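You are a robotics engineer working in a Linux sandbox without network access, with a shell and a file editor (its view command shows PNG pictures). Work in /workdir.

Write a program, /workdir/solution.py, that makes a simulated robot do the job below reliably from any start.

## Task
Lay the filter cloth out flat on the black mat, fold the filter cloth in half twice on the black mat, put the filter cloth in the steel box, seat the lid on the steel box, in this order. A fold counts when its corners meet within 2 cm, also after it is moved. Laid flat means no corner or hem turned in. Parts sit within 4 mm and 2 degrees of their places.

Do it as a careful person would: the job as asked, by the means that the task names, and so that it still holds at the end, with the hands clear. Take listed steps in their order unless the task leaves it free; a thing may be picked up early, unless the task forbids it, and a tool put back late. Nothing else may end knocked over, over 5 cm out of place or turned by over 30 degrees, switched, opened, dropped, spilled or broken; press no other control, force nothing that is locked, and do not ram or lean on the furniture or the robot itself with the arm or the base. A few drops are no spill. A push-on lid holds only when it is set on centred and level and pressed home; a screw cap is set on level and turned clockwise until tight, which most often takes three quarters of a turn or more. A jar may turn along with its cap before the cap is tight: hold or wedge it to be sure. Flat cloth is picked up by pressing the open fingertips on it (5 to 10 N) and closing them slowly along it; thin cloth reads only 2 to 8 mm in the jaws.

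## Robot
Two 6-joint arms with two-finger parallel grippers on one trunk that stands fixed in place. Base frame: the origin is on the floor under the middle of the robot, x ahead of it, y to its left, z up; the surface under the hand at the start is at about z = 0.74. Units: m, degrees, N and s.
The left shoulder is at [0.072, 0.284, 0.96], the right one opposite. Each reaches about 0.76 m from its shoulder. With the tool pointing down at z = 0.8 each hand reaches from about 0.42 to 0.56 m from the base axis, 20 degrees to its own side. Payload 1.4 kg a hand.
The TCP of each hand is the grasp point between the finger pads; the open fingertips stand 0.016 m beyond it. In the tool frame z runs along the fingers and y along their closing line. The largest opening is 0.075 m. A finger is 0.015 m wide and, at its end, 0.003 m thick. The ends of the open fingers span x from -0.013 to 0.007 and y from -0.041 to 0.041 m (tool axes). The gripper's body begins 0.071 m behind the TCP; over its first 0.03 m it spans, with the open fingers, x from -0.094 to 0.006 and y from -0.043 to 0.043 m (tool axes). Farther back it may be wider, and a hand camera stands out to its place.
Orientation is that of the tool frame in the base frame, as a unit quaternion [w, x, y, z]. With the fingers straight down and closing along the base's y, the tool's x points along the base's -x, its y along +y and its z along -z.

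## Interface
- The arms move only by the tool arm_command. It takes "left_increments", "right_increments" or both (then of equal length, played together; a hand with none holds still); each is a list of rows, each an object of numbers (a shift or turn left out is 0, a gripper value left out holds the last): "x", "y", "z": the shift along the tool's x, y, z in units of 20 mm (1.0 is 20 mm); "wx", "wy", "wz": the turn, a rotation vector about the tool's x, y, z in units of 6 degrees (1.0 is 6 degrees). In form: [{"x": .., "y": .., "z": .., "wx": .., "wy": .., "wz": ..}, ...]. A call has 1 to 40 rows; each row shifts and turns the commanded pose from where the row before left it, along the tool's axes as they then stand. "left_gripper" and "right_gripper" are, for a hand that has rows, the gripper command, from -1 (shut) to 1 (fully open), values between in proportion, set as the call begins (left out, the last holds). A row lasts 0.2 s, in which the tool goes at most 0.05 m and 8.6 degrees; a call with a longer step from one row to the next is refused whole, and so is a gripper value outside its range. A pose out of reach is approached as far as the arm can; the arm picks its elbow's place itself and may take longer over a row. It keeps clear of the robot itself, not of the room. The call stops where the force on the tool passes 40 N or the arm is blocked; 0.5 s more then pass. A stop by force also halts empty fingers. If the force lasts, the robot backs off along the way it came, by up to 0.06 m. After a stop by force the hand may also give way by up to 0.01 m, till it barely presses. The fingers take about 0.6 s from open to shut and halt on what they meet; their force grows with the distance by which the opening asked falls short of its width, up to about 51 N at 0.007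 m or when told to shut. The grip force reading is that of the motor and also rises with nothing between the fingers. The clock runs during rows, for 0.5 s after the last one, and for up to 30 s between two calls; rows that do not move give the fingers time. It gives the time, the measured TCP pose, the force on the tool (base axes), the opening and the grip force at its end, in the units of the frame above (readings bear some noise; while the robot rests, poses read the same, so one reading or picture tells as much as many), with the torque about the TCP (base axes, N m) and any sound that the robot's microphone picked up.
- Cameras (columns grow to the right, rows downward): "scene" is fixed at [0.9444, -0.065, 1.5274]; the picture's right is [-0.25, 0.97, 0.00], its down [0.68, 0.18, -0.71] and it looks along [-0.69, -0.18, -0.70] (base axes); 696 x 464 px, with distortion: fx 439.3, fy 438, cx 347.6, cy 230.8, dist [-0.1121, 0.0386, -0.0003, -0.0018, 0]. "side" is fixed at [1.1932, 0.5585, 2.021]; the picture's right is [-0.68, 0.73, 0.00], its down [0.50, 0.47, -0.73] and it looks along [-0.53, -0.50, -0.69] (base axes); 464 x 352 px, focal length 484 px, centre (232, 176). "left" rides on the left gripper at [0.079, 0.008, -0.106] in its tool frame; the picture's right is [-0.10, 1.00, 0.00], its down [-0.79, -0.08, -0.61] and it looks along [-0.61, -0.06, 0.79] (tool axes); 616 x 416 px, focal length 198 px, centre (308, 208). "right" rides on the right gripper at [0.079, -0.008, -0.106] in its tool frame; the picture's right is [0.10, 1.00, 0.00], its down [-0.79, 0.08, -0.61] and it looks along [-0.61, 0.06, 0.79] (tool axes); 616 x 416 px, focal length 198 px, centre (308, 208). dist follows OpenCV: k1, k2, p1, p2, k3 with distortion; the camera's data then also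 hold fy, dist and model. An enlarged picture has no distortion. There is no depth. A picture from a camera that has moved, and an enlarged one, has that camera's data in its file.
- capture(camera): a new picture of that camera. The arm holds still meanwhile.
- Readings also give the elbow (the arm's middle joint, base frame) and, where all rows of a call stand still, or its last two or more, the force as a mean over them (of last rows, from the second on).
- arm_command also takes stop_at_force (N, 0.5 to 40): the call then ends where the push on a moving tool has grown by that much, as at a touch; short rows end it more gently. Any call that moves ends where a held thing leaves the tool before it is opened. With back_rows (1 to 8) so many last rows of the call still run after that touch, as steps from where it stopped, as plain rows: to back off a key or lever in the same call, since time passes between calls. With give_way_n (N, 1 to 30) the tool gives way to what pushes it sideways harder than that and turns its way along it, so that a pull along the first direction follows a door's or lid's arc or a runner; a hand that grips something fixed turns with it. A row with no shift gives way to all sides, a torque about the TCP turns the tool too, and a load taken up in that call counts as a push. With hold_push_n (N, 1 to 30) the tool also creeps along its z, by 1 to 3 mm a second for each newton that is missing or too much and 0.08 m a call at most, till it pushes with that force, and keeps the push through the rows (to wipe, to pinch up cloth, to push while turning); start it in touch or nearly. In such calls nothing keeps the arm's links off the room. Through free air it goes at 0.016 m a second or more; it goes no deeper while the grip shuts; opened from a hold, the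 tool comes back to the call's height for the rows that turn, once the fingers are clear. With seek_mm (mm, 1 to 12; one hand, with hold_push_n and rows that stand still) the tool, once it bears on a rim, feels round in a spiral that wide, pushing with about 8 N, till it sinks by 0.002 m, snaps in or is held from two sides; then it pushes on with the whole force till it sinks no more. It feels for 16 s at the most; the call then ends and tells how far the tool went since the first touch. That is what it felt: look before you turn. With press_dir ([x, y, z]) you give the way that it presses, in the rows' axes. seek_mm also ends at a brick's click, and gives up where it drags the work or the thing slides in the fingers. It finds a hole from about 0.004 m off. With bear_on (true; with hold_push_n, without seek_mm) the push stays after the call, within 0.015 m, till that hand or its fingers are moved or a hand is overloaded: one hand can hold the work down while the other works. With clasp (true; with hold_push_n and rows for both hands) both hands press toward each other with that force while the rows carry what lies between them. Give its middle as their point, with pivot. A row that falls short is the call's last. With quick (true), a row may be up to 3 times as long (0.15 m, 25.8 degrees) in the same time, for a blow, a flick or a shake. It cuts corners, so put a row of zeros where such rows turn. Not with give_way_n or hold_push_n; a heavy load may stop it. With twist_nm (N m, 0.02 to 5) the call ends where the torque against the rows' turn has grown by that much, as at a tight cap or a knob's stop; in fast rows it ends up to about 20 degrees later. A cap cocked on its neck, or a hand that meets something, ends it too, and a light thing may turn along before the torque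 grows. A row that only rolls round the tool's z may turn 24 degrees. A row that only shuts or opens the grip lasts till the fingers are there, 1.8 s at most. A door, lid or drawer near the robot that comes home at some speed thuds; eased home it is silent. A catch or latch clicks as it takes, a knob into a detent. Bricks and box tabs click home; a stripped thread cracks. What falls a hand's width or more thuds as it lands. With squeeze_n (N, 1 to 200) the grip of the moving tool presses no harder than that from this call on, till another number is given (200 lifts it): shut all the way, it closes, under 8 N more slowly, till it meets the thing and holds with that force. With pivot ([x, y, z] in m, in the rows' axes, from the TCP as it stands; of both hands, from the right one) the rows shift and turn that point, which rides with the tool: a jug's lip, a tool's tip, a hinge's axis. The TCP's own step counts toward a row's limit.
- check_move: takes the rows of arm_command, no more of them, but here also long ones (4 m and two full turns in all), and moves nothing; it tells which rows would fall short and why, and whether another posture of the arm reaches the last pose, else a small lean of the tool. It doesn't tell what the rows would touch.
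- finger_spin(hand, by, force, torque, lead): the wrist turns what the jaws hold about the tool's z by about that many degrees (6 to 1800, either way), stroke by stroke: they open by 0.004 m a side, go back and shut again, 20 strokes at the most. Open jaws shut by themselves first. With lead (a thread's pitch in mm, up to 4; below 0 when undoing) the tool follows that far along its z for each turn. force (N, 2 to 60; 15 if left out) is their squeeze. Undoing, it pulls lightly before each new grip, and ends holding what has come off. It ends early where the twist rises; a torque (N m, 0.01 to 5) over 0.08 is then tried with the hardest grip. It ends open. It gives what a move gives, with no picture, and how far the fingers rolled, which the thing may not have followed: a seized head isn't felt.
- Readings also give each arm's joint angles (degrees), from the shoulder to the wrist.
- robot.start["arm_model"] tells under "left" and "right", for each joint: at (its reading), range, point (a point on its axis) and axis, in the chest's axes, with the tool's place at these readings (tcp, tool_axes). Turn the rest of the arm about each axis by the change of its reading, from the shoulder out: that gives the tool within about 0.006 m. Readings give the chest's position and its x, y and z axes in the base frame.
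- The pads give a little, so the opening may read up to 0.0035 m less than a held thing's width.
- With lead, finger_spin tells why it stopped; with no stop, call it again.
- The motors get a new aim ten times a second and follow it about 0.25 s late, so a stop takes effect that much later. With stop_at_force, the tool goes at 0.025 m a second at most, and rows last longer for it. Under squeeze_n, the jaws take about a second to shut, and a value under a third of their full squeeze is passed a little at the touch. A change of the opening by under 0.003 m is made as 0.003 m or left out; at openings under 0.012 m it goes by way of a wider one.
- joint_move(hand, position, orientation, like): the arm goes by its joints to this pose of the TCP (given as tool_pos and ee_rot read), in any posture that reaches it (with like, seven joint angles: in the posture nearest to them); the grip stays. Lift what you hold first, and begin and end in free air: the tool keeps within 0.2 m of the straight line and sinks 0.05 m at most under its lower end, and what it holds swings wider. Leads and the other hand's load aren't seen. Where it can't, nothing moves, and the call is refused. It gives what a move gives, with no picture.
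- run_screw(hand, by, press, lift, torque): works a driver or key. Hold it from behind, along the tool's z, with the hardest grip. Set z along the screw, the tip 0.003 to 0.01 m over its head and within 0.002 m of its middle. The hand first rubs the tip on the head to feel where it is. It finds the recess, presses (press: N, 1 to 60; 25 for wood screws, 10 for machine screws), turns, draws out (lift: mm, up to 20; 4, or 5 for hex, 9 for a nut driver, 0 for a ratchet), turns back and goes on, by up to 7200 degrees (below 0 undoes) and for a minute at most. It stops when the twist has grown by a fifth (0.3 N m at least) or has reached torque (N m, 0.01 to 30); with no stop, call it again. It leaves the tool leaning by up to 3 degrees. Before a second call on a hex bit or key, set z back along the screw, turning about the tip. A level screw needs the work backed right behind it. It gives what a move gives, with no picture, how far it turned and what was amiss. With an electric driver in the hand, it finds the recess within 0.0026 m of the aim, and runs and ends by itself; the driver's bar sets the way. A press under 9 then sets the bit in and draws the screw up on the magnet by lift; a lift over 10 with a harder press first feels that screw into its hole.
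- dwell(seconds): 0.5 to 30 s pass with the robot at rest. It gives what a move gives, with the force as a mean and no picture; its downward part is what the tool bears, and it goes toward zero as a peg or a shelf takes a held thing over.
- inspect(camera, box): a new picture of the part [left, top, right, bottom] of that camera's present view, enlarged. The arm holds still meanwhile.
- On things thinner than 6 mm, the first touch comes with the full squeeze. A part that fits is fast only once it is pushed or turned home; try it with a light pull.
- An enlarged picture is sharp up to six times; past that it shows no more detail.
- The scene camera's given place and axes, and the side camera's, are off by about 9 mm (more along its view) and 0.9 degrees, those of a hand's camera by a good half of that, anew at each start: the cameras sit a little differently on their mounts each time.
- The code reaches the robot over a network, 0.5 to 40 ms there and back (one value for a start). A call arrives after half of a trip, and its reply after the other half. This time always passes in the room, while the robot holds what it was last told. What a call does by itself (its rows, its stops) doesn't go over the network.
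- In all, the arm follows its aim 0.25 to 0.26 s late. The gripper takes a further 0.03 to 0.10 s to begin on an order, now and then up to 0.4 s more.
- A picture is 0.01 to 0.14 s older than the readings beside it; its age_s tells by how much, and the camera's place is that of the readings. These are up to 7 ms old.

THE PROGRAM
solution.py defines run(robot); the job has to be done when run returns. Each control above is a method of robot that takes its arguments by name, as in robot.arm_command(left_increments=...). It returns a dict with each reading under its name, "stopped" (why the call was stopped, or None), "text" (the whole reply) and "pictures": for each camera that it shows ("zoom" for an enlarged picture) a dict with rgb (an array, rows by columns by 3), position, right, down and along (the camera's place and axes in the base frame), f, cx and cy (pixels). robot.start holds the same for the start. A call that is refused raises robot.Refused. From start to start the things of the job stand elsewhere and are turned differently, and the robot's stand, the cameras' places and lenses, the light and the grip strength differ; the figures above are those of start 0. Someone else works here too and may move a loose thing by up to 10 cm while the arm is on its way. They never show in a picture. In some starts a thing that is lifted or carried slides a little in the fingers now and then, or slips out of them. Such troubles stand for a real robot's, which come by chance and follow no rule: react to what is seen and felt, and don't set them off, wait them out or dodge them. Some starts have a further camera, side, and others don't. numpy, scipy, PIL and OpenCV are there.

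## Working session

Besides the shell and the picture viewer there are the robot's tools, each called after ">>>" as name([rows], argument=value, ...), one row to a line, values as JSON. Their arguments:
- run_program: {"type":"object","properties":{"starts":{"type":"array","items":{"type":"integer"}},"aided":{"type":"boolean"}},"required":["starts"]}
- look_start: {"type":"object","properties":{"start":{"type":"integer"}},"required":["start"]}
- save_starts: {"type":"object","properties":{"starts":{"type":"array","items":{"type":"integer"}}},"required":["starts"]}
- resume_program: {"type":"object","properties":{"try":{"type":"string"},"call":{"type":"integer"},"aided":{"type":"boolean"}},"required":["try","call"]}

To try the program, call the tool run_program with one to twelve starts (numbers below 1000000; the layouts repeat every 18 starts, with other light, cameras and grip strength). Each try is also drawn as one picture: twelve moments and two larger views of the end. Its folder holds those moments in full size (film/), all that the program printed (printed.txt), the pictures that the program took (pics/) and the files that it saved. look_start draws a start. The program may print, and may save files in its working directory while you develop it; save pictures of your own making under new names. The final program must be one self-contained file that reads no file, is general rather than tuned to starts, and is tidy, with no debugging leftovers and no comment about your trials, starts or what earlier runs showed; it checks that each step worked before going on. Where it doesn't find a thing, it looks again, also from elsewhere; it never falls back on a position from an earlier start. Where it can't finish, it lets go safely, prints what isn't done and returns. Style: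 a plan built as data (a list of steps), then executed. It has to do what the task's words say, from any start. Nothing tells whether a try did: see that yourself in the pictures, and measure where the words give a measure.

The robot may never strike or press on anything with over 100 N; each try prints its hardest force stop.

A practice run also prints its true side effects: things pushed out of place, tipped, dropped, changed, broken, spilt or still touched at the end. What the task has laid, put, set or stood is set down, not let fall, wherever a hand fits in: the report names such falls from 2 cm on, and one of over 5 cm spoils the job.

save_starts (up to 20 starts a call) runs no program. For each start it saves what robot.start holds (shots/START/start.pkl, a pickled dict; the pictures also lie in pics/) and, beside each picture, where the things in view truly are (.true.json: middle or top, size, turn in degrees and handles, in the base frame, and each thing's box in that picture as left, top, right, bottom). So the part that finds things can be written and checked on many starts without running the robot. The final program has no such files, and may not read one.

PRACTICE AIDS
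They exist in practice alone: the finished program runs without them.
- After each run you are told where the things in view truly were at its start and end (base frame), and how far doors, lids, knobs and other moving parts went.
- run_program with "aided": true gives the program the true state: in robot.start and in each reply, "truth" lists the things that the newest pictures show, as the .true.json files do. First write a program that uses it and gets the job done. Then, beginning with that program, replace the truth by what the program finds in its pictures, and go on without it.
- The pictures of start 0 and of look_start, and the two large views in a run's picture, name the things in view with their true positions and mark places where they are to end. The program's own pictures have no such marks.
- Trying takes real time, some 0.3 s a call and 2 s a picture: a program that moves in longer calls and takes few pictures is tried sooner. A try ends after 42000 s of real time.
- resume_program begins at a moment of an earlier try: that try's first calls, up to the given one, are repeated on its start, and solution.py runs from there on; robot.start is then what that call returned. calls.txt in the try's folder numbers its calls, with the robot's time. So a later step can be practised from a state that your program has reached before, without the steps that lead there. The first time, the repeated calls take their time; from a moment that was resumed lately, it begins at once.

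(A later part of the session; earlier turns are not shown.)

```bash
cd /workdir && cat src/i_box* src/j_lid* src/y_job* src/z_run*
```

```text
# ---------------------------------------------------------------- into the box

TOW_LENGTH = 0.15
TOW_STEER = rad(60)
TOW_END = np.array([0.105, 0.003])


def towing(xy, lie, box, way):
    """The stops of a towed corner that bring the cloth round, like a trailer, and in along this diagonal of the box."""
    stops, across = [], left_of(way)
    end = box.middle + TOW_END @ [way, across]
    while (along := (xy - end) @ way) < 0 and len(stops) < 240:
        off, tail = abs((xy - end) @ across), (xy - TOW_LENGTH * direction(lie) - end) @ across
        ahead = min(along + 0.06, 0.01 if off < 0.064 else -0.2 - off / 2)
        target = end + ahead * way - 0.55 * tail * np.clip(-(along + 0.06) / 0.1, 0, 1) * across
        steer = np.clip(wrap(heading(target - xy) - lie), -TOW_STEER, TOW_STEER)
        xy, lie = xy + 0.005 * direction(lie + steer), lie + np.sin(steer) * 0.005 / TOW_LENGTH
        height = np.interp(along, [-0.2, -0.1, 0], [0.075, 0.05, 0.012]) - np.interp(box.outside(xy), [0.05, 0.13], [0, 0.04])
        stops.append((at(xy, height), lie + 0.3 * steer))
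    return stops[::-10][::-1]


def box_cloth(job):
    """Take the folded cloth by its closed corner, and tow it over the mat and the rim into the box."""
    rig, box, hand = job.rig, job.box, job.rig.right
    corner = folded_corners(job)[2 if job.hem_side > 0 else 1]
    options = scoop_options(hand, corner, 1, (0,), (0,), Straddle)
    grip = next((grip for grip in options if direction(grip.facing) @ corner.inward < 0), None)
    if not grip or not take(rig, [grip], 0.02):
        raise Failed('the folded cloth cannot be taken')
    way = heading(-job.site.ahead - job.site.left)
    route = [hand.q]
    for tip, facing in towing(grip.pinch, grip.facing, box, direction(way + wrap(box.yaw + np.pi / 4 - way, np.pi / 2))):
        roll = np.clip(wrap(facing - hand.outward(tip)), -rad(108), rad(108))
        route.append(hand.reach(tip, grip_axes(hand.outward(tip) + roll), route[-1]))
        note('  stop', tip - [0, 0, MAT_Z], f'facing {np.degrees(facing):.0f} roll {np.degrees(route[-1][5]):.0f} tilt {np.degrees(np.arccos(min(1,-hand.pose(route[-1])[1][2,2]))):.0f} short {norm(hand.pose(route[-1])[0]-tip)*1e3:.0f}')
    if not rig.line({hand: route[1:]}, speed=0.12) or hand.width < HOLDING:
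        raise Spoilt('the cloth was lost on the way')
    stage_tow(-1, grip)
    let_go(rig, [hand], 0.02)


def rumpled(view, box):
    """The area of sharp shadows on the cloth round the box's middle, as far as the view shows it over the rim."""
    xy = box.middle + Grid((-0.055, -0.055), (0.055, 0.055), 0.001).xy @ about_z(-box.yaw)[:2, :2]
    pixels = view.project(np.dstack([xy, np.full(xy.shape[:2], MAT_Z + 0.01)]))
    shown = (view.inside(pixels) & (view.sample(np.uint8(cloth_pixels(view) & ~view.hidden), pixels) > 0)
             & (box.outside(view.on_plane(pixels, MAT_Z + BOX_RIM + 0.005)) < -0.008))
    shown = cv2.erode(cv2.morphologyEx(np.uint8(shown), cv2.MORPH_CLOSE, disc(5)), disc(6)) > 0
    light = cv2.GaussianBlur(view.sample(view.logs[..., 0], pixels), (0, 0), 1)
    return (shown & (cv2.morphologyEx(light, cv2.MORPH_GRADIENT, disc(3)) > 0.12)).sum() * 0.001 ** 2


def boxed(job):
    """Whether the cloth shows smooth in the box's opening, and nowhere outside it."""
    grid = Grid(job.box.middle - 0.2, job.box.middle + 0.2, 0.002)
    beyond = job.box.outside(grid.xy)
    shown = [grid.draw(view, cloth_pixels(view) & ~view.hidden, MAT_Z + BOX_RIM) > 0.5 for view in job.views]
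    inside, outside = ([(cloth & part).sum() * grid.step ** 2 for cloth in shown] for part in (beyond < 0, beyond > 0.005))
    note('boxed', np.array(inside) * 10, np.array(outside) * 10)
    creases = sum(rumpled(view, job.box) for view in job.views if view.camera == 'right')
    note('creases', round(creases * 1e6))
    return max(inside) > 0.008 and min(sorted(outside)[-2:]) < 0.0004 and creases < 0.0003


# ---------------------------------------------------------------- the lid

LID_WEIGHT = 4.0
KNOB_BITE = 0.012
KNOB_WIDTHS = (0.024, 0.036)
CARRY_HEIGHT = LID_ON_BOX + 0.028
SEATING_SHY = 0.003
NUDGE = 0.008
FINGER_FRONT = 0.006


def overhead_pose(hand, square, ahead):
    """A pose from which the hand's camera looks down on the square, so far ahead of its middle."""
    way = hand.outward(square.middle)
    facing = way + np.pi / 2 + wrap(square.yaw - way, np.pi / 2)
    axes = grip_axes(facing, rad(20), facing - rad(120))
    camera = at(square.middle + ahead * direction(facing), square.height + 0.39)
    return hand.reach(camera + axes @ (TCP_TO_TIP - hand.survey.mount[hand.name][0]), axes)


def knob_joints(hand, lid, axes, back=0.0, rise=0.0):
    return hand.joints(at(lid.middle, lid.height + KNOB_MIDDLE + rise) + (KNOB_BITE - back) * axes[:, 2], axes)


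def knob_axes(hand, lid, goals):
    """The most upright axes with which the hand holds the knob both here and at the goals; or None."""
    for elbow, intrusion in ((ELBOW_SPARE + rad(5), 0.0), (ELBOW_SPARE, 0.0), (0.0, 0.0), (0.0, 0.006), (0.0, 0.012)):
        for tilt in rad(np.arange(0, 53, 2)):
            for swing in rad([0, 15, -15, 30, -30]):
                axes = grip_axes(hand.outward(lid.middle) + swing, tilt)
                poses = (knob_joints(hand, place, about_z(wrap(place.yaw - lid.yaw, np.pi / 2)) @ axes, rise=rise)
                         for place in [lid] + goals for rise in (0.004, CARRY_HEIGHT - place.height))
                if all(q[2] > elbow and hand.can_take(q, intrusion) for q in poses):
                    return axes
    return None


def draw_nearer(rig, lid):
    """Press the fingertips on the lid, this side of its knob, and slide it toward the shoulder."""
    hand = rig.right
    way, length = hand.outward(lid.middle), max(norm(lid.middle - hand.foot[:2]) - 0.66, 0.03)

    def pose(back, height):
        return upright(hand, at(lid.middle - back * direction(way), lid.height + height), way, rad(34))

    rig.travel({hand: pose(0.1, 0.07)}, openings={hand: 0.02})
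    rig.line({hand: [pose(0.08, 0.02)]}, speed=0.1)
    for back, speed, pull in ((0.08, 0.02, 0), (0.08 + length, 0.04, 5)):
        rig.line({hand: [pose(back, 0.002)]}, speed, loads={hand: hand.bearing(-np.r_[pull * direction(way), 8])})
        stage_drawn(hand, lid)
    draw_back(rig, hand)


class Carried:
    """The lid in a hand, as it was last seen."""

    def __init__(self, hand, lid):
        self.hand = hand
        self.fix(lid)

    def fix(self, lid):
        tip, axes = self.hand.pose()
        level = turn(np.r_[left_of(lid.slope), 0])
        self.lid = lid
        self.offset, self.axes = level @ (tip - at(lid.middle, lid.height)), level @ axes

    def joints(self, xy, height, yaw):
        turned = about_z(wrap(yaw - self.lid.yaw, np.pi / 2))
        return self.hand.joints(at(xy, height) + turned @ self.offset, turned @ self.axes)

    def expected(self):
        """Where the lid is now, if it has not slid."""
        tip, axes = self.hand.pose()
        turned = axes @ self.axes.T
        middle = tip - turned @ self.offset
        return Square(middle, self.lid.yaw + heading(turned[:, 0]), LID_HALF, middle[2] - MAT_Z, -turned[:2, 2])

    def held(self):
        return KNOB_WIDTHS[0] < self.hand.width < KNOB_WIDTHS[1]

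    def move(self, rig, stops, speed, **extras):
        went = rig.line({self.hand: [self.joints(*stop) for stop in stops]}, speed, **extras)
        if not went or not self.held():
            raise Failed('the lid met something' if self.held() else 'the lid is not in the hand')

    def look(self, views):
        """Learn from these pictures how the lid has slid in the hand."""
        lid = self.expected()
        near = 2.0 * (norm(SEARCH_GRID.xy - lid.middle, axis=-1) < 0.025)
        seen = fit_lid(views, lid) or fit_lid(views, search_square(
            views, LID_HALF, lid.height, lid.yaw + rad(np.arange(-15, 16, 3)), near)[0])
        stage_lid('carried', lid, seen)
        self.fix(seen or lid)
        return self.expected()

    def set_down(self, rig, place):
        """Carry the lid to this place on the table, lower it and let it go."""
        now = self.expected()
        self.move(rig, [(now.middle, CARRY_HEIGHT, now.yaw), (place.middle, CARRY_HEIGHT, place.yaw),
                        (place.middle, LID_ON_TABLE + 0.015, place.yaw)], 0.12)
        self.move(rig, [(place.middle, LID_ON_TABLE, place.yaw)], 0.03)
        leave_knob(rig)


def take_lid(job, goals):
    """Grip the knob and lift the lid clear of the box's rim."""
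    rig, hand, lid = job.rig, job.rig.right, job.lid
    for name in ('lid', 'knob', 'box') if lid.height > BOX_RIM - 0.01 else ('lid', 'knob'):
        rig.obstacles.pop(name, None)
    axes, rise = knob_axes(hand, lid, goals), 0.0 if lid.half else 0.004
    if axes is None:
        if lid.height < BOX_RIM and norm(lid.middle - hand.foot[:2]) > 0.62:
            draw_nearer(rig, lid)
        raise Failed('the lid is out of reach')
    note('knob tilt', round(np.degrees(np.arccos(-axes[2, 2]))))
    rig.travel({hand: knob_joints(hand, lid, axes, 0.05, 0.03), rig.left: watch_pose(rig.left, goals[0].middle)},
               openings={hand: 0.065})
    if lid.half:
        views = rig.close_views([rig.left], [at(lid.middle, lid.height)], 0.17) + [rig.glance(hand)]
        lid = fit_lid(views, lid)
        stage_lid('before grip', job.lid, lid)
        if lid is None:
            job.lid = find_lid(views, job.box) or job.lid
            raise Failed('the lid is no longer where it was')
    if not rig.line({hand: [knob_joints(hand, lid, axes, back, rise + 0.1 * back) for back in (0.03, 0)]}, speed=0.07):
        raise Failed('the fingers met the lid')
    rig.settle([hand], 0.002)
    rig.grip({hand: 0.0}, rows=4, squeeze_n=200)
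    closing = unit(axes[:2, 1])
    middle = lid.middle + ((hand.tip[:2] - lid.middle) @ closing) * closing
    job.carried = carried = Carried(hand, Square(middle, lid.yaw, LID_HALF, lid.height))
    carried.move(rig, [(middle, lid.height + 0.002, lid.yaw)], 0.05)
    hand.burden = LID_WEIGHT
    carried.move(rig, [(middle, lid.height + 0.015, lid.yaw), (middle, CARRY_HEIGHT + 6 * rise, lid.yaw)], 0.1)
    return carried


def draw_back(rig, hand):
    tip, axes = hand.pose()
    rig.line({hand: [hand.reach(tip - 0.035 * axes[:, 2] + 0.03 * UP, axes, hand.q)]}, speed=0.12)


def leave_knob(rig):
    hand = rig.right
    hand.burden = 0.0
    rig.play({hand: [hand.q]})
    rig.grip({hand: 0.06}, rows=3)
    draw_back(rig, hand)


def parking_place(job):
    """A place on the table behind the box, clear of the mat."""
    behind = max(job.box.corners()[:, 0].max() + LID_HALF + 0.03, np.clip(job.lid.middle[0], 0.135, 0.18))
    return Square((behind, -0.34), 0.0, LID_HALF, LID_ON_TABLE)


def lid_aside(job):
    site = Square(job.site.middle, heading(job.site.ahead), CLOTH_SIDE / 2)
    corners = job.lid.corners()
    return site.outside(np.linspace(corners, np.roll(corners, 1, 0), 20)).min() > 0.022


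def park_lid(job):
    place = parking_place(job)
    take_lid(job, [place]).set_down(job.rig, place)


def bring_over_box(job, carried, beside):
    """Measure the box with the lid held beside it, and carry the lid over it; again if the box moves meanwhile."""
    rig, last = job.rig, None
    for _ in range(3):
        carried.move(rig, [(beside.middle, CARRY_HEIGHT, beside.yaw)], 0.15)
        views = rig.close_views([rig.left], [at(job.box.middle, BOX_RIM), at(beside.middle, BOX_RIM)], 0.19)
        lid = carried.look(views)
        box = fit_box(hide(views, lid), job.box) or find_box(views, lid)
        stage_box('beside', box)
        if box is None:
            break
        job.box = box
        carried.move(rig, [(box.middle, CARRY_HEIGHT, box.yaw)], 0.12)
        views = rig.close_views([rig.left], [at(box.middle, BOX_RIM)], 0.15)
        under = fit_box(hide(views, carried.look(views)), box)
        stage_box('under lid', under)
        if any(other and norm(other.middle - box.middle) < most for other, most in ((under, 0.012), (last, 0.003))):
            return box
        last = box
    raise Failed('the box is not where it was')


def nudge(rig, hand, way, length):
    """Move the fingertips so far this level way, pushing harder where they fall short."""
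    push, end = np.r_[way, 0], hand.tip + length * np.r_[way, 0]
    goal = hand.shifted(hand.q, end)
    for force in (1, 2, 3, 4.5):
        rig.line({hand: [goal]}, speed=0.025, loads={hand: hand.bearing(force * push)})
        note('   nudged', force, np.array([(end - hand.tip) @ push, (end - hand.tip) @ np.r_[left_of(way), 0], end[2] - hand.tip[2]]))
        if (end - hand.tip) @ push < 0.002:
            break


def seat_lid(job):
    """Set the lid down a little short of its place, and nudge it sideways and then ahead, so that its lip drops in."""
    rig, hand, box = job.rig, job.rig.right, job.box
    beside = Square(box.middle + [0.19, 0], box.yaw, LID_HALF, CARRY_HEIGHT)
    carried = take_lid(job, [Square(box.middle, box.yaw, LID_HALF, LID_ON_BOX), beside])
    box = bring_over_box(job, carried, beside)
    facing = heading(-hand.pose()[1][:, 0])
    ahead = direction(facing + wrap(box.yaw - facing, np.pi / 2))
    aside = left_of(ahead) * (-1) ** job.tries[seat_lid]
    aim = box.middle - SEATING_SHY * (ahead + aside)
    carried.move(rig, [(aim, LID_ON_BOX + 0.013, box.yaw)], 0.05, rows=3)
    rig.settle([hand], 0.0012, 3)
    carried.move(rig, [(aim, LID_ON_BOX + 0.003, box.yaw)], 0.02)
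    hand.burden = 0.0
    rig.play({hand: [hand.q]})
    stage_lid('unloaded', carried.expected(), None, aim)
    (tip, axes), knob, play = hand.pose(), carried.expected().middle, 0.005
    rig.grip({hand: 2 * (KNOB_RADIUS + play)}, rows=3)
    stage_lid('let go', carried.expected(), None, aim)
    nudge(rig, hand, aside, play + NUDGE)
    stage_lid('nudged aside', carried.expected(), None, aim)
    knob = at(knob + max((hand.tip - tip)[:2] @ aside - play, 0) * aside, LID_ON_BOX + KNOB_MIDDLE + 0.002)
    behind = knob - (KNOB_RADIUS + FINGER_FRONT + 0.012) * np.r_[ahead, 0]
    ready = hand.reach(behind, axes, hand.q)
    rig.line({hand: [ready]}, speed=0.06, openings={hand: 0.06})
    rig.grip({hand: 0.013}, rows=2)
    stage_lid('behind', carried.expected(), None, aim)
    nudge(rig, hand, ahead, (behind - hand.tip)[:2] @ ahead + 0.018 + NUDGE)
    stage_lid('nudged ahead', carried.expected(), None, aim)
    rig.line({hand: [ready]}, speed=0.08)
    draw_back(rig, hand)


def seated(job):
    """Whether the lid lies level on the rim, and no part of the rim shows beside it from above."""
    rig, lid = job.rig, job.lid
    if not lid.half or lid.height < BOX_RIM or norm(lid.middle - job.box.middle) > 0.03:
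        return False
    above = []
    for ahead in (-0.01, 0.06):
        rig.travel({rig.right: overhead_pose(rig.right, lid, ahead)})
        above.append(rig.zoom(rig.look('right'), [at(lid.middle, lid.height)], 0.14))
    lid = fit_lid(rig.close_views([rig.left], [at(lid.middle, lid.height)], 0.14) + above, lid)
    stage_lid('END', job.lid, lid)
    return (lid is not None and lid.height < LID_ON_BOX + 0.0018 and norm(lid.slope) < rad(0.85)
            and not any([rim_shows(view, lid) for view in above]))


# ---------------------------------------------------------------- the job

TIME_LIMIT = 1800
HEAP_FOCUS, MAT_FOCUS, STEEL_FOCUS = np.array([-0.06, 0.2]), np.array([-0.02, 0.04]), np.array([0.05, -0.3])
VANTAGES = np.array([[0.0, -0.12], [0.05, -0.3], [0.2, -0.2], [-0.1, -0.35]])


class Job:
    """The robot, and the things as they were last seen."""

    def __init__(self, rig):
        self.rig, self.site, self.tries = rig, choose_site(rig), Counter()
        self.cloth = self.tips = self.box = self.lid = self.carried = None
        self.views, self.shunned, self.mended = [], [], []
        self.lays = self.misses = self.setbacks = self.hem_side = 0
        self.shovelled = False

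    def track(self, views):
        """Follow the lid and the box in these views, search for them where they have moved, and keep clear of them."""
        lid, box = self.lid, self.box
        self.lid = lid = lid and lid.half and fit_lid(views, lid) or find_lid(views, box) or lid
        if lid and lid.height < BOX_RIM:
            self.box = box = box and fit_box(hide(views, lid), box) or find_box(views, lid) or box
        if lid and box:
            self.rig.obstacles.update(box=Square(box.middle, box.yaw, BOX_HALF + 0.0015, BOX_RIM),
                                      lid=Square(lid.middle, lid.yaw, LID_HALF, lid.height),
                                      knob=Square(lid.middle, 0.0, KNOB_RADIUS, lid.height + KNOB_TOP))
            stage_things(self)

    def look(self, focus):
        """Stand back, and see the things with all cameras, closely round the focus."""
        rig = self.rig
        rig.travel({hand: watch_pose(hand, focus) for hand in rig.hands})
        hands = [view for view in map(rig.look, HANDS) if view.registered]
        steel = rig.fixed_views([at(STEEL_FOCUS)], 0.28)
        self.views = hands + (steel if focus is STEEL_FOCUS else rig.fixed_views([at(focus)], 0.25))
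        self.cloth, self.tips = cloth_outline(self.views), None
        stage(f'area {self.cloth.area:.4f}')
        self.track(steel + hands)


def steel_found(job):
    return job.box is not None and job.lid is not None


def find_steel(job):
    """Look closely for the box and the lid, each time from elsewhere."""
    rig, place = job.rig, VANTAGES[job.tries[find_steel] % len(VANTAGES)]
    rig.travel({hand: watch_pose(hand, place) for hand in rig.hands})
    job.track(rig.close_views(rig.hands, [at(STEEL_FOCUS)], 0.28))


Step = namedtuple('Step', 'name act check focus tries needs_last')
PLAN = (
    Step('find the box and the lid', find_steel, steel_found, HEAP_FOCUS, 5, False),
    Step('make room for the cloth', park_lid, lid_aside, HEAP_FOCUS, 6, False),
    Step('spread the cloth out', spread_cloth, lies_open, MAT_FOCUS, 40, False),
    Step('lay its corners flat', flatten_tips, lies_flat, MAT_FOCUS, 24, True),
    Step('turn the cloth the right way', turn_over, lies_ready, MAT_FOCUS, 2, True),
    Step('fold the cloth in half', fold_once, folded_once, MAT_FOCUS, 10, True),
    Step('fold the cloth in half again', fold_again, folded_twice, MAT_FOCUS, 12, True),
    Step('put the cloth in the box', box_cloth, boxed, STEEL_FOCUS, 10, True),
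    Step('seat the lid on the box', seat_lid, seated, STEEL_FOCUS, 8, False),
)


def free_hands(job):
    """Set down whatever the hands still hold."""
    rig, carried, job.carried = job.rig, job.carried, None
    for _ in range(3):
        if carried and carried.hand.opening == 0 and carried.held():
            with suppress(Failed):
                carried.set_down(rig, parking_place(job))
    if carried and carried.hand.opening == 0:
        leave_knob(rig)
    put_down(rig)


def execute(job, plan):
    """Try each step until its check holds, going back where earlier work has come undone; the steps left."""
    done = 0
    while done < len(plan):
        step = plan[done]
        if step.check(job):
            done += 1
        elif step.needs_last and not plan[done - 1].check(job):
            done -= 1
        elif job.tries[step.act] >= step.tries or job.rig.time > TIME_LIMIT:
            break
        else:
            job.tries[step.act] += 1
            note('####', step.name, job.tries[step.act])
            focus = step.focus
            try:
                step.act(job)
            except (Failed, job.rig.robot.Refused) as trouble:
                print(f'{step.name}: {trouble}')
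                job.setbacks += 3 if isinstance(trouble, Spoilt) else 1
                focus = MAT_FOCUS if step.needs_last else focus
            free_hands(job)
            job.look(focus)
    return plan[done:]


def run(robot):
    left = PLAN
    try:
        rig = Rig(robot, start_survey(robot))
        learn_arms(rig)
        left = execute(Job(rig), PLAN)
    except (Failed, robot.Refused) as trouble:
        print(trouble)
    print('Not done: ' + '; '.join(step.name for step in left) if left else 'Done.')
```

```bash
cd /workdir && cat src/g_cloth_hands* && cat src/f_steel_vision*
```

```text
# ---------------------------------------------------------------- handling the cloth

CLOTH_SIDE = 0.318
LAYER = 0.002
SCOOP_OPENINGS = {1: 0.034, 2: 0.04}
SCOOP_STEPS = {1: 0.0013, 2: 0.0024}
SCOOP_LEADS = {1: 0.0, 2: 0.008}
SCOOP_DEPTH = 0.62
JAW_SPEED = 0.026
PRESS_FORCE = 2.0
HOVER = 0.09
HOLDING = 0.0011
DOUBLED = 0.00205


def side_of(hand):
    return 1 if hand.name == 'left' else -1


def upright(hand, tip, facing=None, tilt=0.0):
    """Joint angles for this place with the fingers pointing down as nearly as they can, facing so or as now."""
    way = hand.outward(tip)
    roll = np.clip(hand.q[5] if facing is None else facing - way, JOINT_LOW[5], JOINT_HIGH[5])
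    guess = np.r_[hand.joints(tip, grip_axes(way, tilt))[:5], roll]
    return hand.reach(tip, grip_axes(way + roll, tilt, way), guess, np.r_[left_of(direction(way)), 0])


def watch_pose(hand, xy):
    """A pose high by the shoulder from which the hand's camera sees this place clear of the fingers."""
    way, far = hand.outward(xy), norm(xy - hand.foot[:2])
    tilt = np.clip(np.arctan2(far - 0.13, 0.45) - rad(8), rad(12), rad(45))
    return upright(hand, at(hand.foot[:2] + 0.24 * direction(way), 0.33), way, tilt)


def park_pose(hand):
    """A pose off to the arm's own side, out of the other's way and of the cameras' view."""
    way = hand.outward((0, 0)) / 4 + side_of(hand) * rad(55)
    return upright(hand, at(hand.foot[:2] + 0.27 * direction(way), 0.3), way, rad(20))


def tipped(toward, angle):
    """The turn that tips this level direction downward."""
    return turn(np.r_[left_of(toward), 0] * angle)


class Scoop:
    """A grasp in which one finger holds the cloth down and the other sweeps a corner over the mat up against it."""

    press, aims, across, thinnest = 3.0, 2, 0.0, HOLDING
    margin, narrowest, slide, parallax = 0.006, 0.014, 0.85, 0.0025

    def __init__(self, hand, xy, bisector, layers, swing, side, least_tilt):
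        self.hand, self.bisector, self.layers, self.least_tilt = hand, bisector, layers, least_tilt
        self.opening, self.step, self.lead = SCOOP_OPENINGS[layers], SCOOP_STEPS[layers], SCOOP_LEADS[layers]
        self.swing = swing
        self.inward = direction(heading(bisector) + self.across + swing)
        self.facing = hand.outward(xy) + wrap(heading(self.inward) + side * np.pi / 2 - hand.outward(xy))
        self.aim_at(xy)

    def aim_at(self, xy):
        """Take this as the place to be grasped, and tilt the fingers until the arm has room to spare there."""
        hand, self.xy = self.hand, xy
        for self.tilt in np.arange(self.least_tilt, rad(49), rad(2)):
            self.place()
            self.axes = grip_axes(self.facing, self.tilt)
            self.q = hand.joints(at(self.middle), self.leaning(0))
            lifted = hand.joints(at(self.pinch, 0.015), self.leaning(1))
            self.possible = hand.can_take(self.q) and joint_room(lifted) > rad(2)
            spare = ELBOW_SPARE + np.interp(self.tilt, rad([38, 44]), [rad(5), 0])
            if self.possible and min(self.q[2], lifted[2]) > spare:
                break
        fingers = hand.fingers(self.q, self.opening)
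        self.possible = self.possible and all(thing.gaps(fingers).min() > 0.004 for thing in hand.obstacles.values())
        self.balls = hand.balls(self.q)
        self.cost = (self.tilt / rad(30)) ** 2 + (self.swing / rad(25)) ** 2

    def place(self):
        """Set where the open fingers come down, and where they meet."""
        heel = min(self.tilt / rad(12), 1) * 0.008 * direction(self.facing)
        self.middle = (self.xy + heel + self.inward * (self.opening / 2 - self.margin)
                       + self.opening / 2 * (self.bisector - self.inward * (self.inward @ self.bisector)))
        self.pinch = self.middle + self.opening / 2 * self.inward

    @property
    def home(self):
        """Where the shut jaws put the corner back as it lay."""
        return self.xy + SCOOP_DEPTH * self.opening * self.bisector

    def leaning(self, shut):
        """Axes that keep the outer finger on the mat and the inner one on the cloth when the jaws are so far shut."""
        return tipped(self.inward, -self.step / max((1 - shut) * self.opening, self.narrowest)) @ self.axes

    def pose(self, height, xy=None, shut=0.0):
        drop = self.step * min((1 - shut) * self.opening / self.narrowest, 1)
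        tip = at(self.middle if xy is None else xy, height + 0.005 * np.sin(self.tilt) + drop / 2)
        return self.hand.reach(tip, self.leaning(shut), self.q, self.axes[:, 1])

    def sighted(self, view, within):
        """Where a view from close by shows the place to be taken; None if it is not there."""
        outline = cloth_outline([view])
        if not len(outline.points):
            return None
        corners = [corner.handle for corner in outline.corners if corner.inward @ self.bisector > 0.3]
        places = sorted(corners, key=lambda xy: norm(xy - self.xy)) + [outline.points[outline.nearest(self.xy)]]
        return next((xy for xy in places if norm(xy - self.xy) < within), None)

    def aimed(self, view, within):
        """Aim anew by a view from close by, which shows a tip that stands up farther off than it is."""
        xy, away = self.sighted(view, within), left_of(self.bisector)
        away = away if away @ direction(self.facing) > 0 else -away
        if xy is not None:
            self.aim_at(xy - max((xy - self.xy) @ away - self.parallax, 0) * away)
        return xy is not None

    def miss(self):
        return self.hand.tip[:2] - self.middle

    def amiss(self, rig):
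        return not -0.007 < self.miss() @ self.inward < 0.004 or norm(self.miss()) > 0.008

    def sweeping(self, shares):
        """Joint aims with which the sticking joints slide the fingers to their meeting place, as the jaws shut so far."""
        hand, start = self.hand, self.hand.tip[:2]
        path = np.array([self.pose(-0.003, start + shut * (self.pinch - start), shut) for shut in shares])
        moves, usual = path[-1] - path[0], stiction(hand.q)
        ways = np.where(np.abs(moves) > rad(0.5), np.sign(moves), np.sign(hand.aim - hand.q))
        pull = hand.bearing(np.r_[self.inward, 0])
        pull = pull * self.lead / norm(hand.pose(hand.q + pull)[0] - hand.tip)
        hand.goal, hand.load = path[-1], hand.load + pull
        return list(path + hand.load + ways * usual * np.where(ways * hand.load < 0, self.slide, 1))

    def lifting(self, stops):
        """Joint angles for stops that are so far inward of the pinch, so high, and point so far toward the cloth."""
        route = [self.hand.q]
        for inward, height, lean in stops:
            route.append(self.hand.reach(at(self.pinch + inward * self.bisector, height),
                                         tipped(self.bisector, -rad(lean)) @ self.axes, route[-1], self.axes[:, 0]))
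        return route[1:]

    def hem(self, toward):
        """The heading of the corner's hem that runs more nearly that way."""
        angle = wrap(heading(toward) - heading(self.bisector))
        return heading(toward) - angle + np.copysign(np.pi / 4, angle)

    def carrying(self, hem, yaw, over, bend):
        """Axes that keep a line of this heading level, the cloth yawed, turned over about it and bent at the tips."""
        body = left_of(direction(hem)) * np.sign(left_of(direction(hem)) @ self.bisector)
        return about_z(yaw) @ tipped(body, over) @ tipped(self.inward, bend - np.pi / 2) @ self.axes


class TipScoop(Scoop):
    """A scoop of a square corner whose tip is turned in."""

    def sighted(self, view, within):
        outline = cloth_outline([view])
        corner = outline.square_corner(outline.nearest(self.xy)) if len(outline.points) > 200 else None
        if corner and corner.doubt < 20 and norm(corner.handle - self.xy) < within:
            return corner.handle
        return super().sighted(view, within)


class EdgeScoop(Scoop):
    """A scoop of a place on the cloth's edge, the bisector standing square to it."""

    def sighted(self, view, within):
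        outline = cloth_outline([view])
        xy = outline.crossing(self.xy, self.bisector) if len(outline.points) else None
        return xy if xy is not None and norm(xy - self.xy) < within else None


class Pinch(Scoop):
    """A grasp in which both fingers press on the cloth, either side of the bisector, and gather it up."""

    press, aims, across, inset, parallax = 7.0, 1, np.pi / 2, 0.05, np.inf

    def place(self):
        self.middle = self.pinch = self.xy + self.inset * self.bisector
        self.step = 0.0


class LinePinch(Pinch, EdgeScoop):
    """A pinch at the end of a printed line."""

    aims, inset = 4, 0.018

    def amiss(self, rig):
        """Whether the fingertips, where they have come down, are off the edge or off the line between them."""
        across, tip = left_of(self.bisector), self.hand.tip
        line = printed_line([rig.glance(self.hand)], tip[:2], self.bisector, (0.0, 0.02), tip[2] - MAT_Z, 0.009)
        note('   line', self.hand.name[0], None if line is None else np.array([(line - self.xy) @ across, (tip[:2] - line) @ across]))
        if line is not None:
            self.xy = self.xy + ((line - self.xy) @ across) * across
            self.place()
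        return not -0.007 < self.miss() @ self.bisector < 0.004 or abs(self.miss() @ across) > 0.0015


class Straddle(Pinch):
    """A grasp in which the fingers stand on the mat, either side of a corner, and gather all its layers."""

    press, aims, inset = 4.0, 2, 0.02

    def place(self):
        super().place()
        self.opening = OPEN

    def amiss(self, rig):
        return norm(self.miss()) > 0.005


class Stroke(Scoop):
    """A press on the top layer, from which the fingertips draw it along the bisector."""

    press, aims = 2.0, 1

    def place(self):
        self.middle = self.pinch = self.xy
        self.opening, self.step, self.lead = 0.018, 0.0, 0.0

    def draw(self, rig, length):
        """Aim farther and farther along, until the fingertips have slid so far; then lift them."""
        hand, start, ahead = self.hand, self.hand.tip[:2], length
        while (left := length - (hand.tip[:2] - start) @ self.bisector) > 0.0015 and ahead < length + 0.03:
            self.pinch, ahead = start + ahead * self.bisector, ahead + max(0.6 * left, 0.002)
            rig.command({hand: list(np.linspace(hand.aim, self.sweeping([0, 1])[-1], 4)[1:])})
            note('   drawn', np.array([(hand.tip[:2] - start) @ self.bisector, (hand.tip[:2] - start) @ left_of(self.bisector), hand.tip[2] - MAT_Z]))
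        rig.line({hand: [self.pose(0.04, hand.tip[:2])]}, speed=0.08)


def scoop_options(hand, corner, layers=1, tilts=(0,), swings=(0, 15, -15, 30, -30), kind=Scoop):
    """The scoops of this corner that the hand can make, the easiest first."""
    options = [kind(hand, corner.xy, corner.inward, layers, rad(swing), side, rad(tilt))
               for swing in swings for side in (1, -1) for tilt in tilts]
    return sorted((scoop for scoop in options if scoop.possible), key=lambda scoop: scoop.cost)


def touch_down(rig, scoops):
    """Set the open fingertips on their places, again where they miss."""
    rig.line({s.hand: [s.pose(0.024)] for s in scoops}, rows=3)
    astray, leads = scoops, dict.fromkeys(scoops, 0.0)
    for left in reversed(range(scoops[0].aims)):
        rig.line({s.hand: [s.pose(0.009, s.middle + leads[s])] for s in astray}, rows=2)
        rig.line({s.hand: [s.pose(-0.003, s.middle + leads[s])] for s in astray}, speed=0.02,
                 loads={s.hand: s.hand.bearing(-s.press * UP) for s in astray})
        note(' miss', *[np.array([s.miss() @ s.bisector, s.miss() @ left_of(s.bisector)]) for s in astray])
        astray = [s for s in astray if s.amiss(rig)]
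        if not left or not astray:
            break
        leads = {s: leads[s] - 0.7 * s.miss() for s in astray}
        rig.line({s.hand: [s.pose(0.02, s.middle + leads[s])] for s in astray}, rows=2)


def sweep(rig, scoops):
    """Shut the jaws slowly while each hand follows the place where its fingers are to meet."""
    closed = JAW_SPEED * ROW_TIME * np.arange(max(s.opening for s in scoops) / JAW_SPEED / ROW_TIME + 2)
    aims = {s.hand: s.sweeping(np.minimum(closed / s.opening, 1)) for s in scoops}
    rig.command({hand: list(np.linspace(hand.aim, path[0], 3)[1:]) for hand, path in aims.items()})
    stage_scoop('ready', scoops)
    rig.command({hand: path[1:] for hand, path in aims.items()}, **rig.set_jaws(dict.fromkeys(aims, 0.0)), squeeze_n=30)
    if max(hand.width for hand in aims) > 0.006:
        rig.rest(0.5)
    note('  swept', *[f'w{s.hand.width * 1e4:.0f} lag {(s.pinch - s.hand.tip[:2]) @ s.inward * 1e3:.0f} z{(s.hand.tip[2] - MAT_Z) * 1e3:.1f}' for s in scoops])
    stage_scoop('shut', scoops)
    for scoop in scoops:
        scoop.pinch = scoop.hand.tip[:2]
    rig.line({s.hand: [s.pose(0.016, s.pinch, 1)] for s in scoops}, speed=0.1)


def take(rig, scoops, within=0.025):
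    """Look closely, set the open fingers down and sweep the cloth up; whether all hands hold it."""
    idle = {hand: park_pose(hand) for hand in rig.hands if all(s.hand is not hand for s in scoops) and hand.opening}
    for tried, steeper in enumerate((1.0, 1.4, 0.5)):
        if not rig.travel({s.hand: s.pose(HOVER) for s in scoops} | idle, openings={s.hand: s.opening for s in scoops}):
            return False
        idle = {}
        for scoop in scoops:
            scoop.step *= steeper
            if not scoop.aimed(rig.look(scoop.hand.name), within + 0.01 * tried):
                note('aim failed')
                return False
        touch_down(rig, scoops)
        note(*[f'press {s.hand.name[0]} {(s.xy * 1e3).round()} in {np.degrees(heading(s.inward)):.0f} face {np.degrees(s.facing):.0f} tilt {np.degrees(s.tilt):.0f} z{(s.hand.tip[2] - MAT_Z) * 1e3:.0f} off {s.miss() @ s.bisector * 1e3:.0f},{s.miss() @ left_of(s.bisector) * 1e3:.0f} F{s.hand.force[2]:.0f} step {s.step * 1e3:.1f} |' for s in scoops])
        stage_scoop('down', scoops)
        sweep(rig, scoops)
        stage_scoop('held', scoops)
        scoops = [s for s in scoops if s.hand.width < s.thinnest]
        if not scoops:
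            return True
        rig.line({s.hand: [s.pose(0.008, s.home, 1)] for s in scoops}, speed=0.05)
        let_go(rig, [scoop.hand for scoop in scoops])
    return False


def left_behind(rig, scoop, beyond):
    """Whether a layer sticks out so far beyond the outer finger, now that the hand has lifted the corner."""
    view, (tip, axes) = rig.glance(scoop.hand), scoop.hand.pose()
    outer = -axes[:, 1] * np.sign(scoop.axes[:2, 1] @ scoop.inward)
    edge = largest_patch(cloth_pixels(view))[0][:, ::-1]
    stage_left(scoop, ((view.rays(edge) - unit(tip - view.place)) @ outer).max(initial=0))
    return ((view.rays(edge) - unit(tip - view.place)) @ outer > beyond).sum() > 5


def lay_back(rig, scoops):
    """Put scooped corners back where they lay."""
    rig.line({s.hand: [s.pose(0.035, s.pinch, 1), s.pose(0.01, s.home, 1)] for s in scoops}, speed=0.1)
    let_go(rig, [scoop.hand for scoop in scoops])


def let_go(rig, hands, opening=0.018):
    """Open the fingers a little and draw them back off the cloth."""
    rig.grip(dict.fromkeys(hands, opening), rows=2)
    routes = {}
    for hand in hands:
        tip, axes = hand.pose()
        routes[hand] = [hand.reach(tip - back * axes[:, 2] + up * UP, axes, hand.q)
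                        for back, up in ((0.024, 0.006), (0.04, 0.03))]
    rig.line(routes, speed=0.12)


def pinch_anywhere(rig, outline):
    """Pinch the cloth up where it is deepest and a hand gets at it; that hand, or None."""
    depth = cv2.distanceTransform(np.uint8(outline.mask), cv2.DIST_L2, 3)[::12, ::12]
    cells = np.argwhere(depth > 8)
    for xy in TABLE_GRID.place(12 * cells[np.argsort(-depth[tuple(cells.T)])])[:80]:
        hand = min(rig.hands, key=lambda hand: norm(xy - hand.foot[:2]))
        low, high = (upright(hand, at(xy, height), hand.outward(xy)) for height in (0.002, 0.12))
        clear = all(thing.gaps(hand.fingers(low, 0.04)).min() > 0.006 for thing in rig.obstacles.values())
        if clear and not rig.obstacles['lid'].outside(xy) < 0 and norm(hand.pose(low)[0] - at(xy)) < 0.006:
            rig.travel({hand: high, rig.other(hand): park_pose(rig.other(hand))}, openings={hand: 0.04})
            rig.line({hand: [upright(hand, at(xy, 0.03))]}, speed=0.12)
            rig.line({hand: [low]}, speed=0.03, loads={hand: hand.bearing(-PRESS_FORCE * UP, low)})
            rig.grip({hand: 0.0}, rows=9, squeeze_n=30)
            rig.line({hand: [high]}, speed=0.12)
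            return hand if hand.width > HOLDING else None
    return None


def put_down(rig):
    """Lower whatever the hands still hold to just over the mat, and let it go."""
    for hand in rig.hands:
        if hand.opening == 0 and hand.width > HOLDING and hand.tip[2] > MAT_Z + 0.04:
            side = side_of(hand)
            place = np.clip(hand.tip[:2] * [1, side], [-0.12, 0.08], [0.05, 0.14]) * [1, side]
            rig.line({hand: [upright(hand, at(place, 0.015))]}, speed=0.15)
        if hand.opening == 0:
            let_go(rig, [hand], 0.03)


# ---------------------------------------------------------------- seeing the box and the lid

BOX_HALF, BOX_RIM = 0.1015, 0.048
LID_HALF, LID_ON_TABLE, LID_ON_BOX = 0.105, 0.008, 0.0515
KNOB_RADIUS, KNOB_MIDDLE, KNOB_TOP = 0.016, 0.018, 0.026
SEARCH_GRID = Grid((-0.38, -0.56), (0.40, 0.34), 0.003)
ACROSS_EDGE = np.arange(-0.02, 0.02001, 0.00025)


def mean_over(image, offsets):
    """For each cell of the search grid, the image's mean over these offsets from it."""
    cells = np.int32(np.round(offsets / SEARCH_GRID.step))
    reach = np.abs(cells).max()
    kernel = np.zeros((2 * reach + 1,) * 2, np.float32)
    np.add.at(kernel, tuple((cells + reach).T), 1 / len(cells))
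    return cv2.filter2D(image, -1, kernel, borderType=cv2.BORDER_CONSTANT)


def edge_field(views, height):
    """The edges that the views show at this height, as strength times the phase of twice their normal's heading."""
    total, weight = 0, 0.2
    for view in views:
        image = SEARCH_GRID.draw(view, view.logs, MAT_Z + height)
        usable = cv2.erode(np.float32(SEARCH_GRID.draw(view, ~view.hidden, MAT_Z + height) > 0.99), disc(1))
        slope = (cv2.Sobel(image, -1, 0, 1) + 1j * cv2.Sobel(image, -1, 1, 0)) / 4
        field = (slope ** 2).mean(-1)
        total = total + usable * np.clip((np.sqrt(np.abs(field)) - 0.1) / 0.15, 0, 1) * np.exp(1j * np.angle(field))
        weight = weight + usable
    return np.complex64(total / weight)


def search_square(views, half, height, yaws, bonus):
    """The square whose four sides best fit the edges in the views, with a bonus by place; and its score."""
    field, best = edge_field(views, height), (-np.inf,)
    along = np.linspace(-0.85, 0.85, 60)[:, None] * half
    for yaw in yaws:
        score = bonus
        for normal in (direction(yaw), direction(yaw + np.pi / 2)):
            edges = np.maximum((field * np.exp(-2j * heading(normal))).real, 0).astype(np.float32)
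            lines = np.sqrt(np.maximum(mean_over(edges, along * left_of(normal)), 0))
            shift = np.int32(np.round(half * normal / SEARCH_GRID.step))
            score = score + np.roll(lines, shift, (0, 1)) + np.roll(lines, -shift, (0, 1))
        cell = np.unravel_index(score.argmax(), score.shape)
        best = max(best, (score[cell], yaw, *SEARCH_GRID.place(cell)))
    return Square(best[2:], best[1], half, height), best[0]


def knob_likeness(views, height):
    """For each place, how much it looks like a black knob with a grey plate all round it at this height."""
    ring = np.array([radius * direction(angle) for angle in np.arange(0, 6.2, 0.21) for radius in (0.06, 0.085)])
    total, weight = 0, 0.2
    for view in views:
        shown = SEARCH_GRID.draw(view, ~view.hidden, MAT_Z + height) > 0.99
        light, grey = (np.where(shown, SEARCH_GRID.draw(view, image, MAT_Z + height), unseen)
                       for image, unseen in ((view.logs[..., 1], 5.5), (view.grey(), 1.0)))
        plate = np.min([mean_over(light, sector) for sector in np.split(ring, 6)], 0)
        z = MAT_Z + height + KNOB_MIDDLE
        knob = cv2.blur(SEARCH_GRID.draw(view, view.logs[..., 1], z), (5, 5))
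        usable = SEARCH_GRID.draw(view, ~view.hidden, z) > 0.99
        total = total + usable * mean_over(grey, ring) * np.clip((plate - knob) / 0.7, 0, 1)
        weight = weight + usable
    return total / weight


def side_profiles(view, square):
    """For each stretch of the square's sides that the view shows: its side and middle, the colours across it,
    the width of a pixel there, and how far outward it would seem to lie for each metre that it lay higher."""
    for side in range(4):
        normal = direction(square.yaw + side * np.pi / 2)
        for place in np.linspace(-0.68, 0.68, 5) * square.half:
            along = place + np.linspace(-0.014, 0.014, 9)[:, None, None]
            points = square.top(square.middle + along * left_of(normal) + (square.half + ACROSS_EDGE)[:, None] * normal)
            pixels, spot = view.project(points), points[4, len(ACROSS_EDGE) // 2]
            middle = pixels[:, len(ACROSS_EDGE) // 2]
            if view.inside(middle, 4).all() and not view.hidden[tuple(np.int32(middle).T[::-1])].any():
                colours = np.stack([view.sample(view.logs[..., c], pixels).mean(0) for c in range(3)], -1)
                span = abs(left_of(unit(middle[-1] - middle[0])) @ (pixels[4, -1] - pixels[4, 0]))
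                ray = spot - view.place
                yield side, spot[:2], colours, np.ptp(ACROSS_EDGE) / span, ray[:2] @ normal / -ray[2]


def rim_brightness(colours, pixel):
    """How much brighter each offset is than both its neighbourhoods."""
    light, gap = colours[:, 2], int(max(0.0025, 2.2 * pixel) / 0.00025)
    light = gaussian_filter1d(light, 2)
    return light - np.maximum(np.roll(light, gap), np.roll(light, -gap))


def rim_offset(colours, pixel, reach):
    brightness = rim_brightness(colours, pixel) * (np.abs(ACROSS_EDGE) < reach)
    return ACROSS_EDGE[brightness.argmax()] if brightness.max() > 0.06 else None


def plate_offset(colours, pixel, reach):
    """The first sharp change of colour on the way out from a plain plate."""
    gap = int(max(0.0005, pixel) / 0.00025)
    change = norm(np.roll(colours, -gap, 0) - np.roll(colours, gap, 0), axis=1) * (np.abs(ACROSS_EDGE) < reach)
    peaks = (change > max(0.4 * change.max(), 0.12)) & (change >= np.roll(change, -1))
    return ACROSS_EDGE[peaks.argmax()] if peaks.any() else None


def fit_square(views, square, offset_in, play=0.0005):
    """The square moved onto the edges that the views show near its sides, its top free by so much; else None."""
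    freedom = np.diag([0.02, 0.02, 0.2, 0.0007, play, 4 * play, 4 * play]) ** 2
    for reach in (0.011, 0.005):
        found = [(side, *(spot - square.middle), offset_in(colours, pixel, reach), pixel, shift)
                 for view in views for side, spot, colours, pixel, shift in side_profiles(view, square)]
        count, found = len(found), np.array([row for row in found if row[3] is not None]).reshape(-1, 6)
        side, x, y, offset, pixel, shift = found.T
        if len(set(side % 2)) < 2 or len(found) < 6:
            return None
        normal, noise = direction(square.yaw + side * np.pi / 2), 0.0005 + pixel / 2
        slopes = np.c_[normal.T, x * normal[1] - y * normal[0], np.ones(len(side)), shift, shift * x, shift * y]
        change = robust_fit(lambda trial: (slopes @ trial - offset) / noise, freedom, np.zeros(7), 1.0)[0]
        square = Square(square.middle + change[:2], square.yaw + change[2], square.half, square.height + change[4],
                        square.slope + change[5:])
    fits = np.abs(slopes @ change - offset) < 2 * noise
    return square if fits.sum() > 0.5 * count else None


def fit_lid(views, lid):
    return fit_square(views, lid, plate_offset, 0.006)


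def fit_box(views, box):
    return fit_square(views, Square(box.middle, box.yaw, BOX_HALF, BOX_RIM), rim_offset)


def find_lid(views, box):
    """The lid on the table or on the box; where it lies askew on the box, a square of no size under its knob."""
    heights = np.linspace(LID_ON_TABLE, LID_ON_BOX, 5)
    on_table = (SEARCH_GRID.xy @ SIDE_NORMALS[:, :2].T < TABLE_SIDES - 0.04).all(-1)
    maps = np.array([knob_likeness(views, height) * on_table for height in heights])
    note('knob', maps.max((1, 2)))
    found = []
    for height, likeness in zip(heights[[0, -1]], maps[[0, -1]]):
        near = cv2.dilate(np.uint8(likeness > max(0.75 * maps.max(), 0.35)), disc(4))
        found.append((*search_square(views, LID_HALF, height, rad(np.arange(0, 90, 3)), 2.0 * near), near))
    for square, _, near in sorted(found, key=lambda row: -row[1]):
        lid = fit_lid(views, square)
        if lid and SEARCH_GRID.read(near, lid.middle[None])[0] > 0.5:
            return lid
    maps = maps * (box.outside(SEARCH_GRID.xy) < 0.03 if box else 0)
    level, *cell = np.argwhere(maps > max(0.9 * maps.max(), 0.5)).T
    return Square(SEARCH_GRID.place(np.median(cell, 1)), 0.0, 0.0, heights[level].mean()) if len(level) else None


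def find_box(views, lid):
    """The open box, which does not stand where the lid lies."""
    taken = np.float32(norm(SEARCH_GRID.xy - lid.middle, axis=-1) < LID_HALF) if lid else 0
    square, score = search_square(views, BOX_HALF, BOX_RIM, rad(np.arange(-45, 45, 3)), -2 * taken)
    note('box score', float(score))
    return fit_box(views, square) if score > 2.6 else None


def rim_shows(view, lid):
    """Whether a view from above shows the box's bright rim outside some side of the lid."""
    ridges = [[], [], [], []]
    for side, _, colours, pixel, _ in side_profiles(view, lid):
        grey = colours[:, 0] - colours[:, 1] - view.white[0] < 0.13
        ridges[side].append((rim_brightness(colours, pixel) * grey * (np.abs(ACROSS_EDGE - 0.01) < 0.0075)).max())
    note('   ridges', *[float(np.median(side)) if len(side) > 2 else None for side in ridges])
    return any(len(side) > 2 and np.median(side) > 0.25 for side in ridges)


def hide(views, lid):
    """Mark in the views what the lid covers."""
    for view in views:
        outline = view.project(lid.top(Square(lid.middle, lid.yaw, lid.half + 0.005).corners()))
        view.hidden = cv2.fillConvexPoly(np.uint8(view.hidden), np.int32(outline), 1) > 0
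    return views
```

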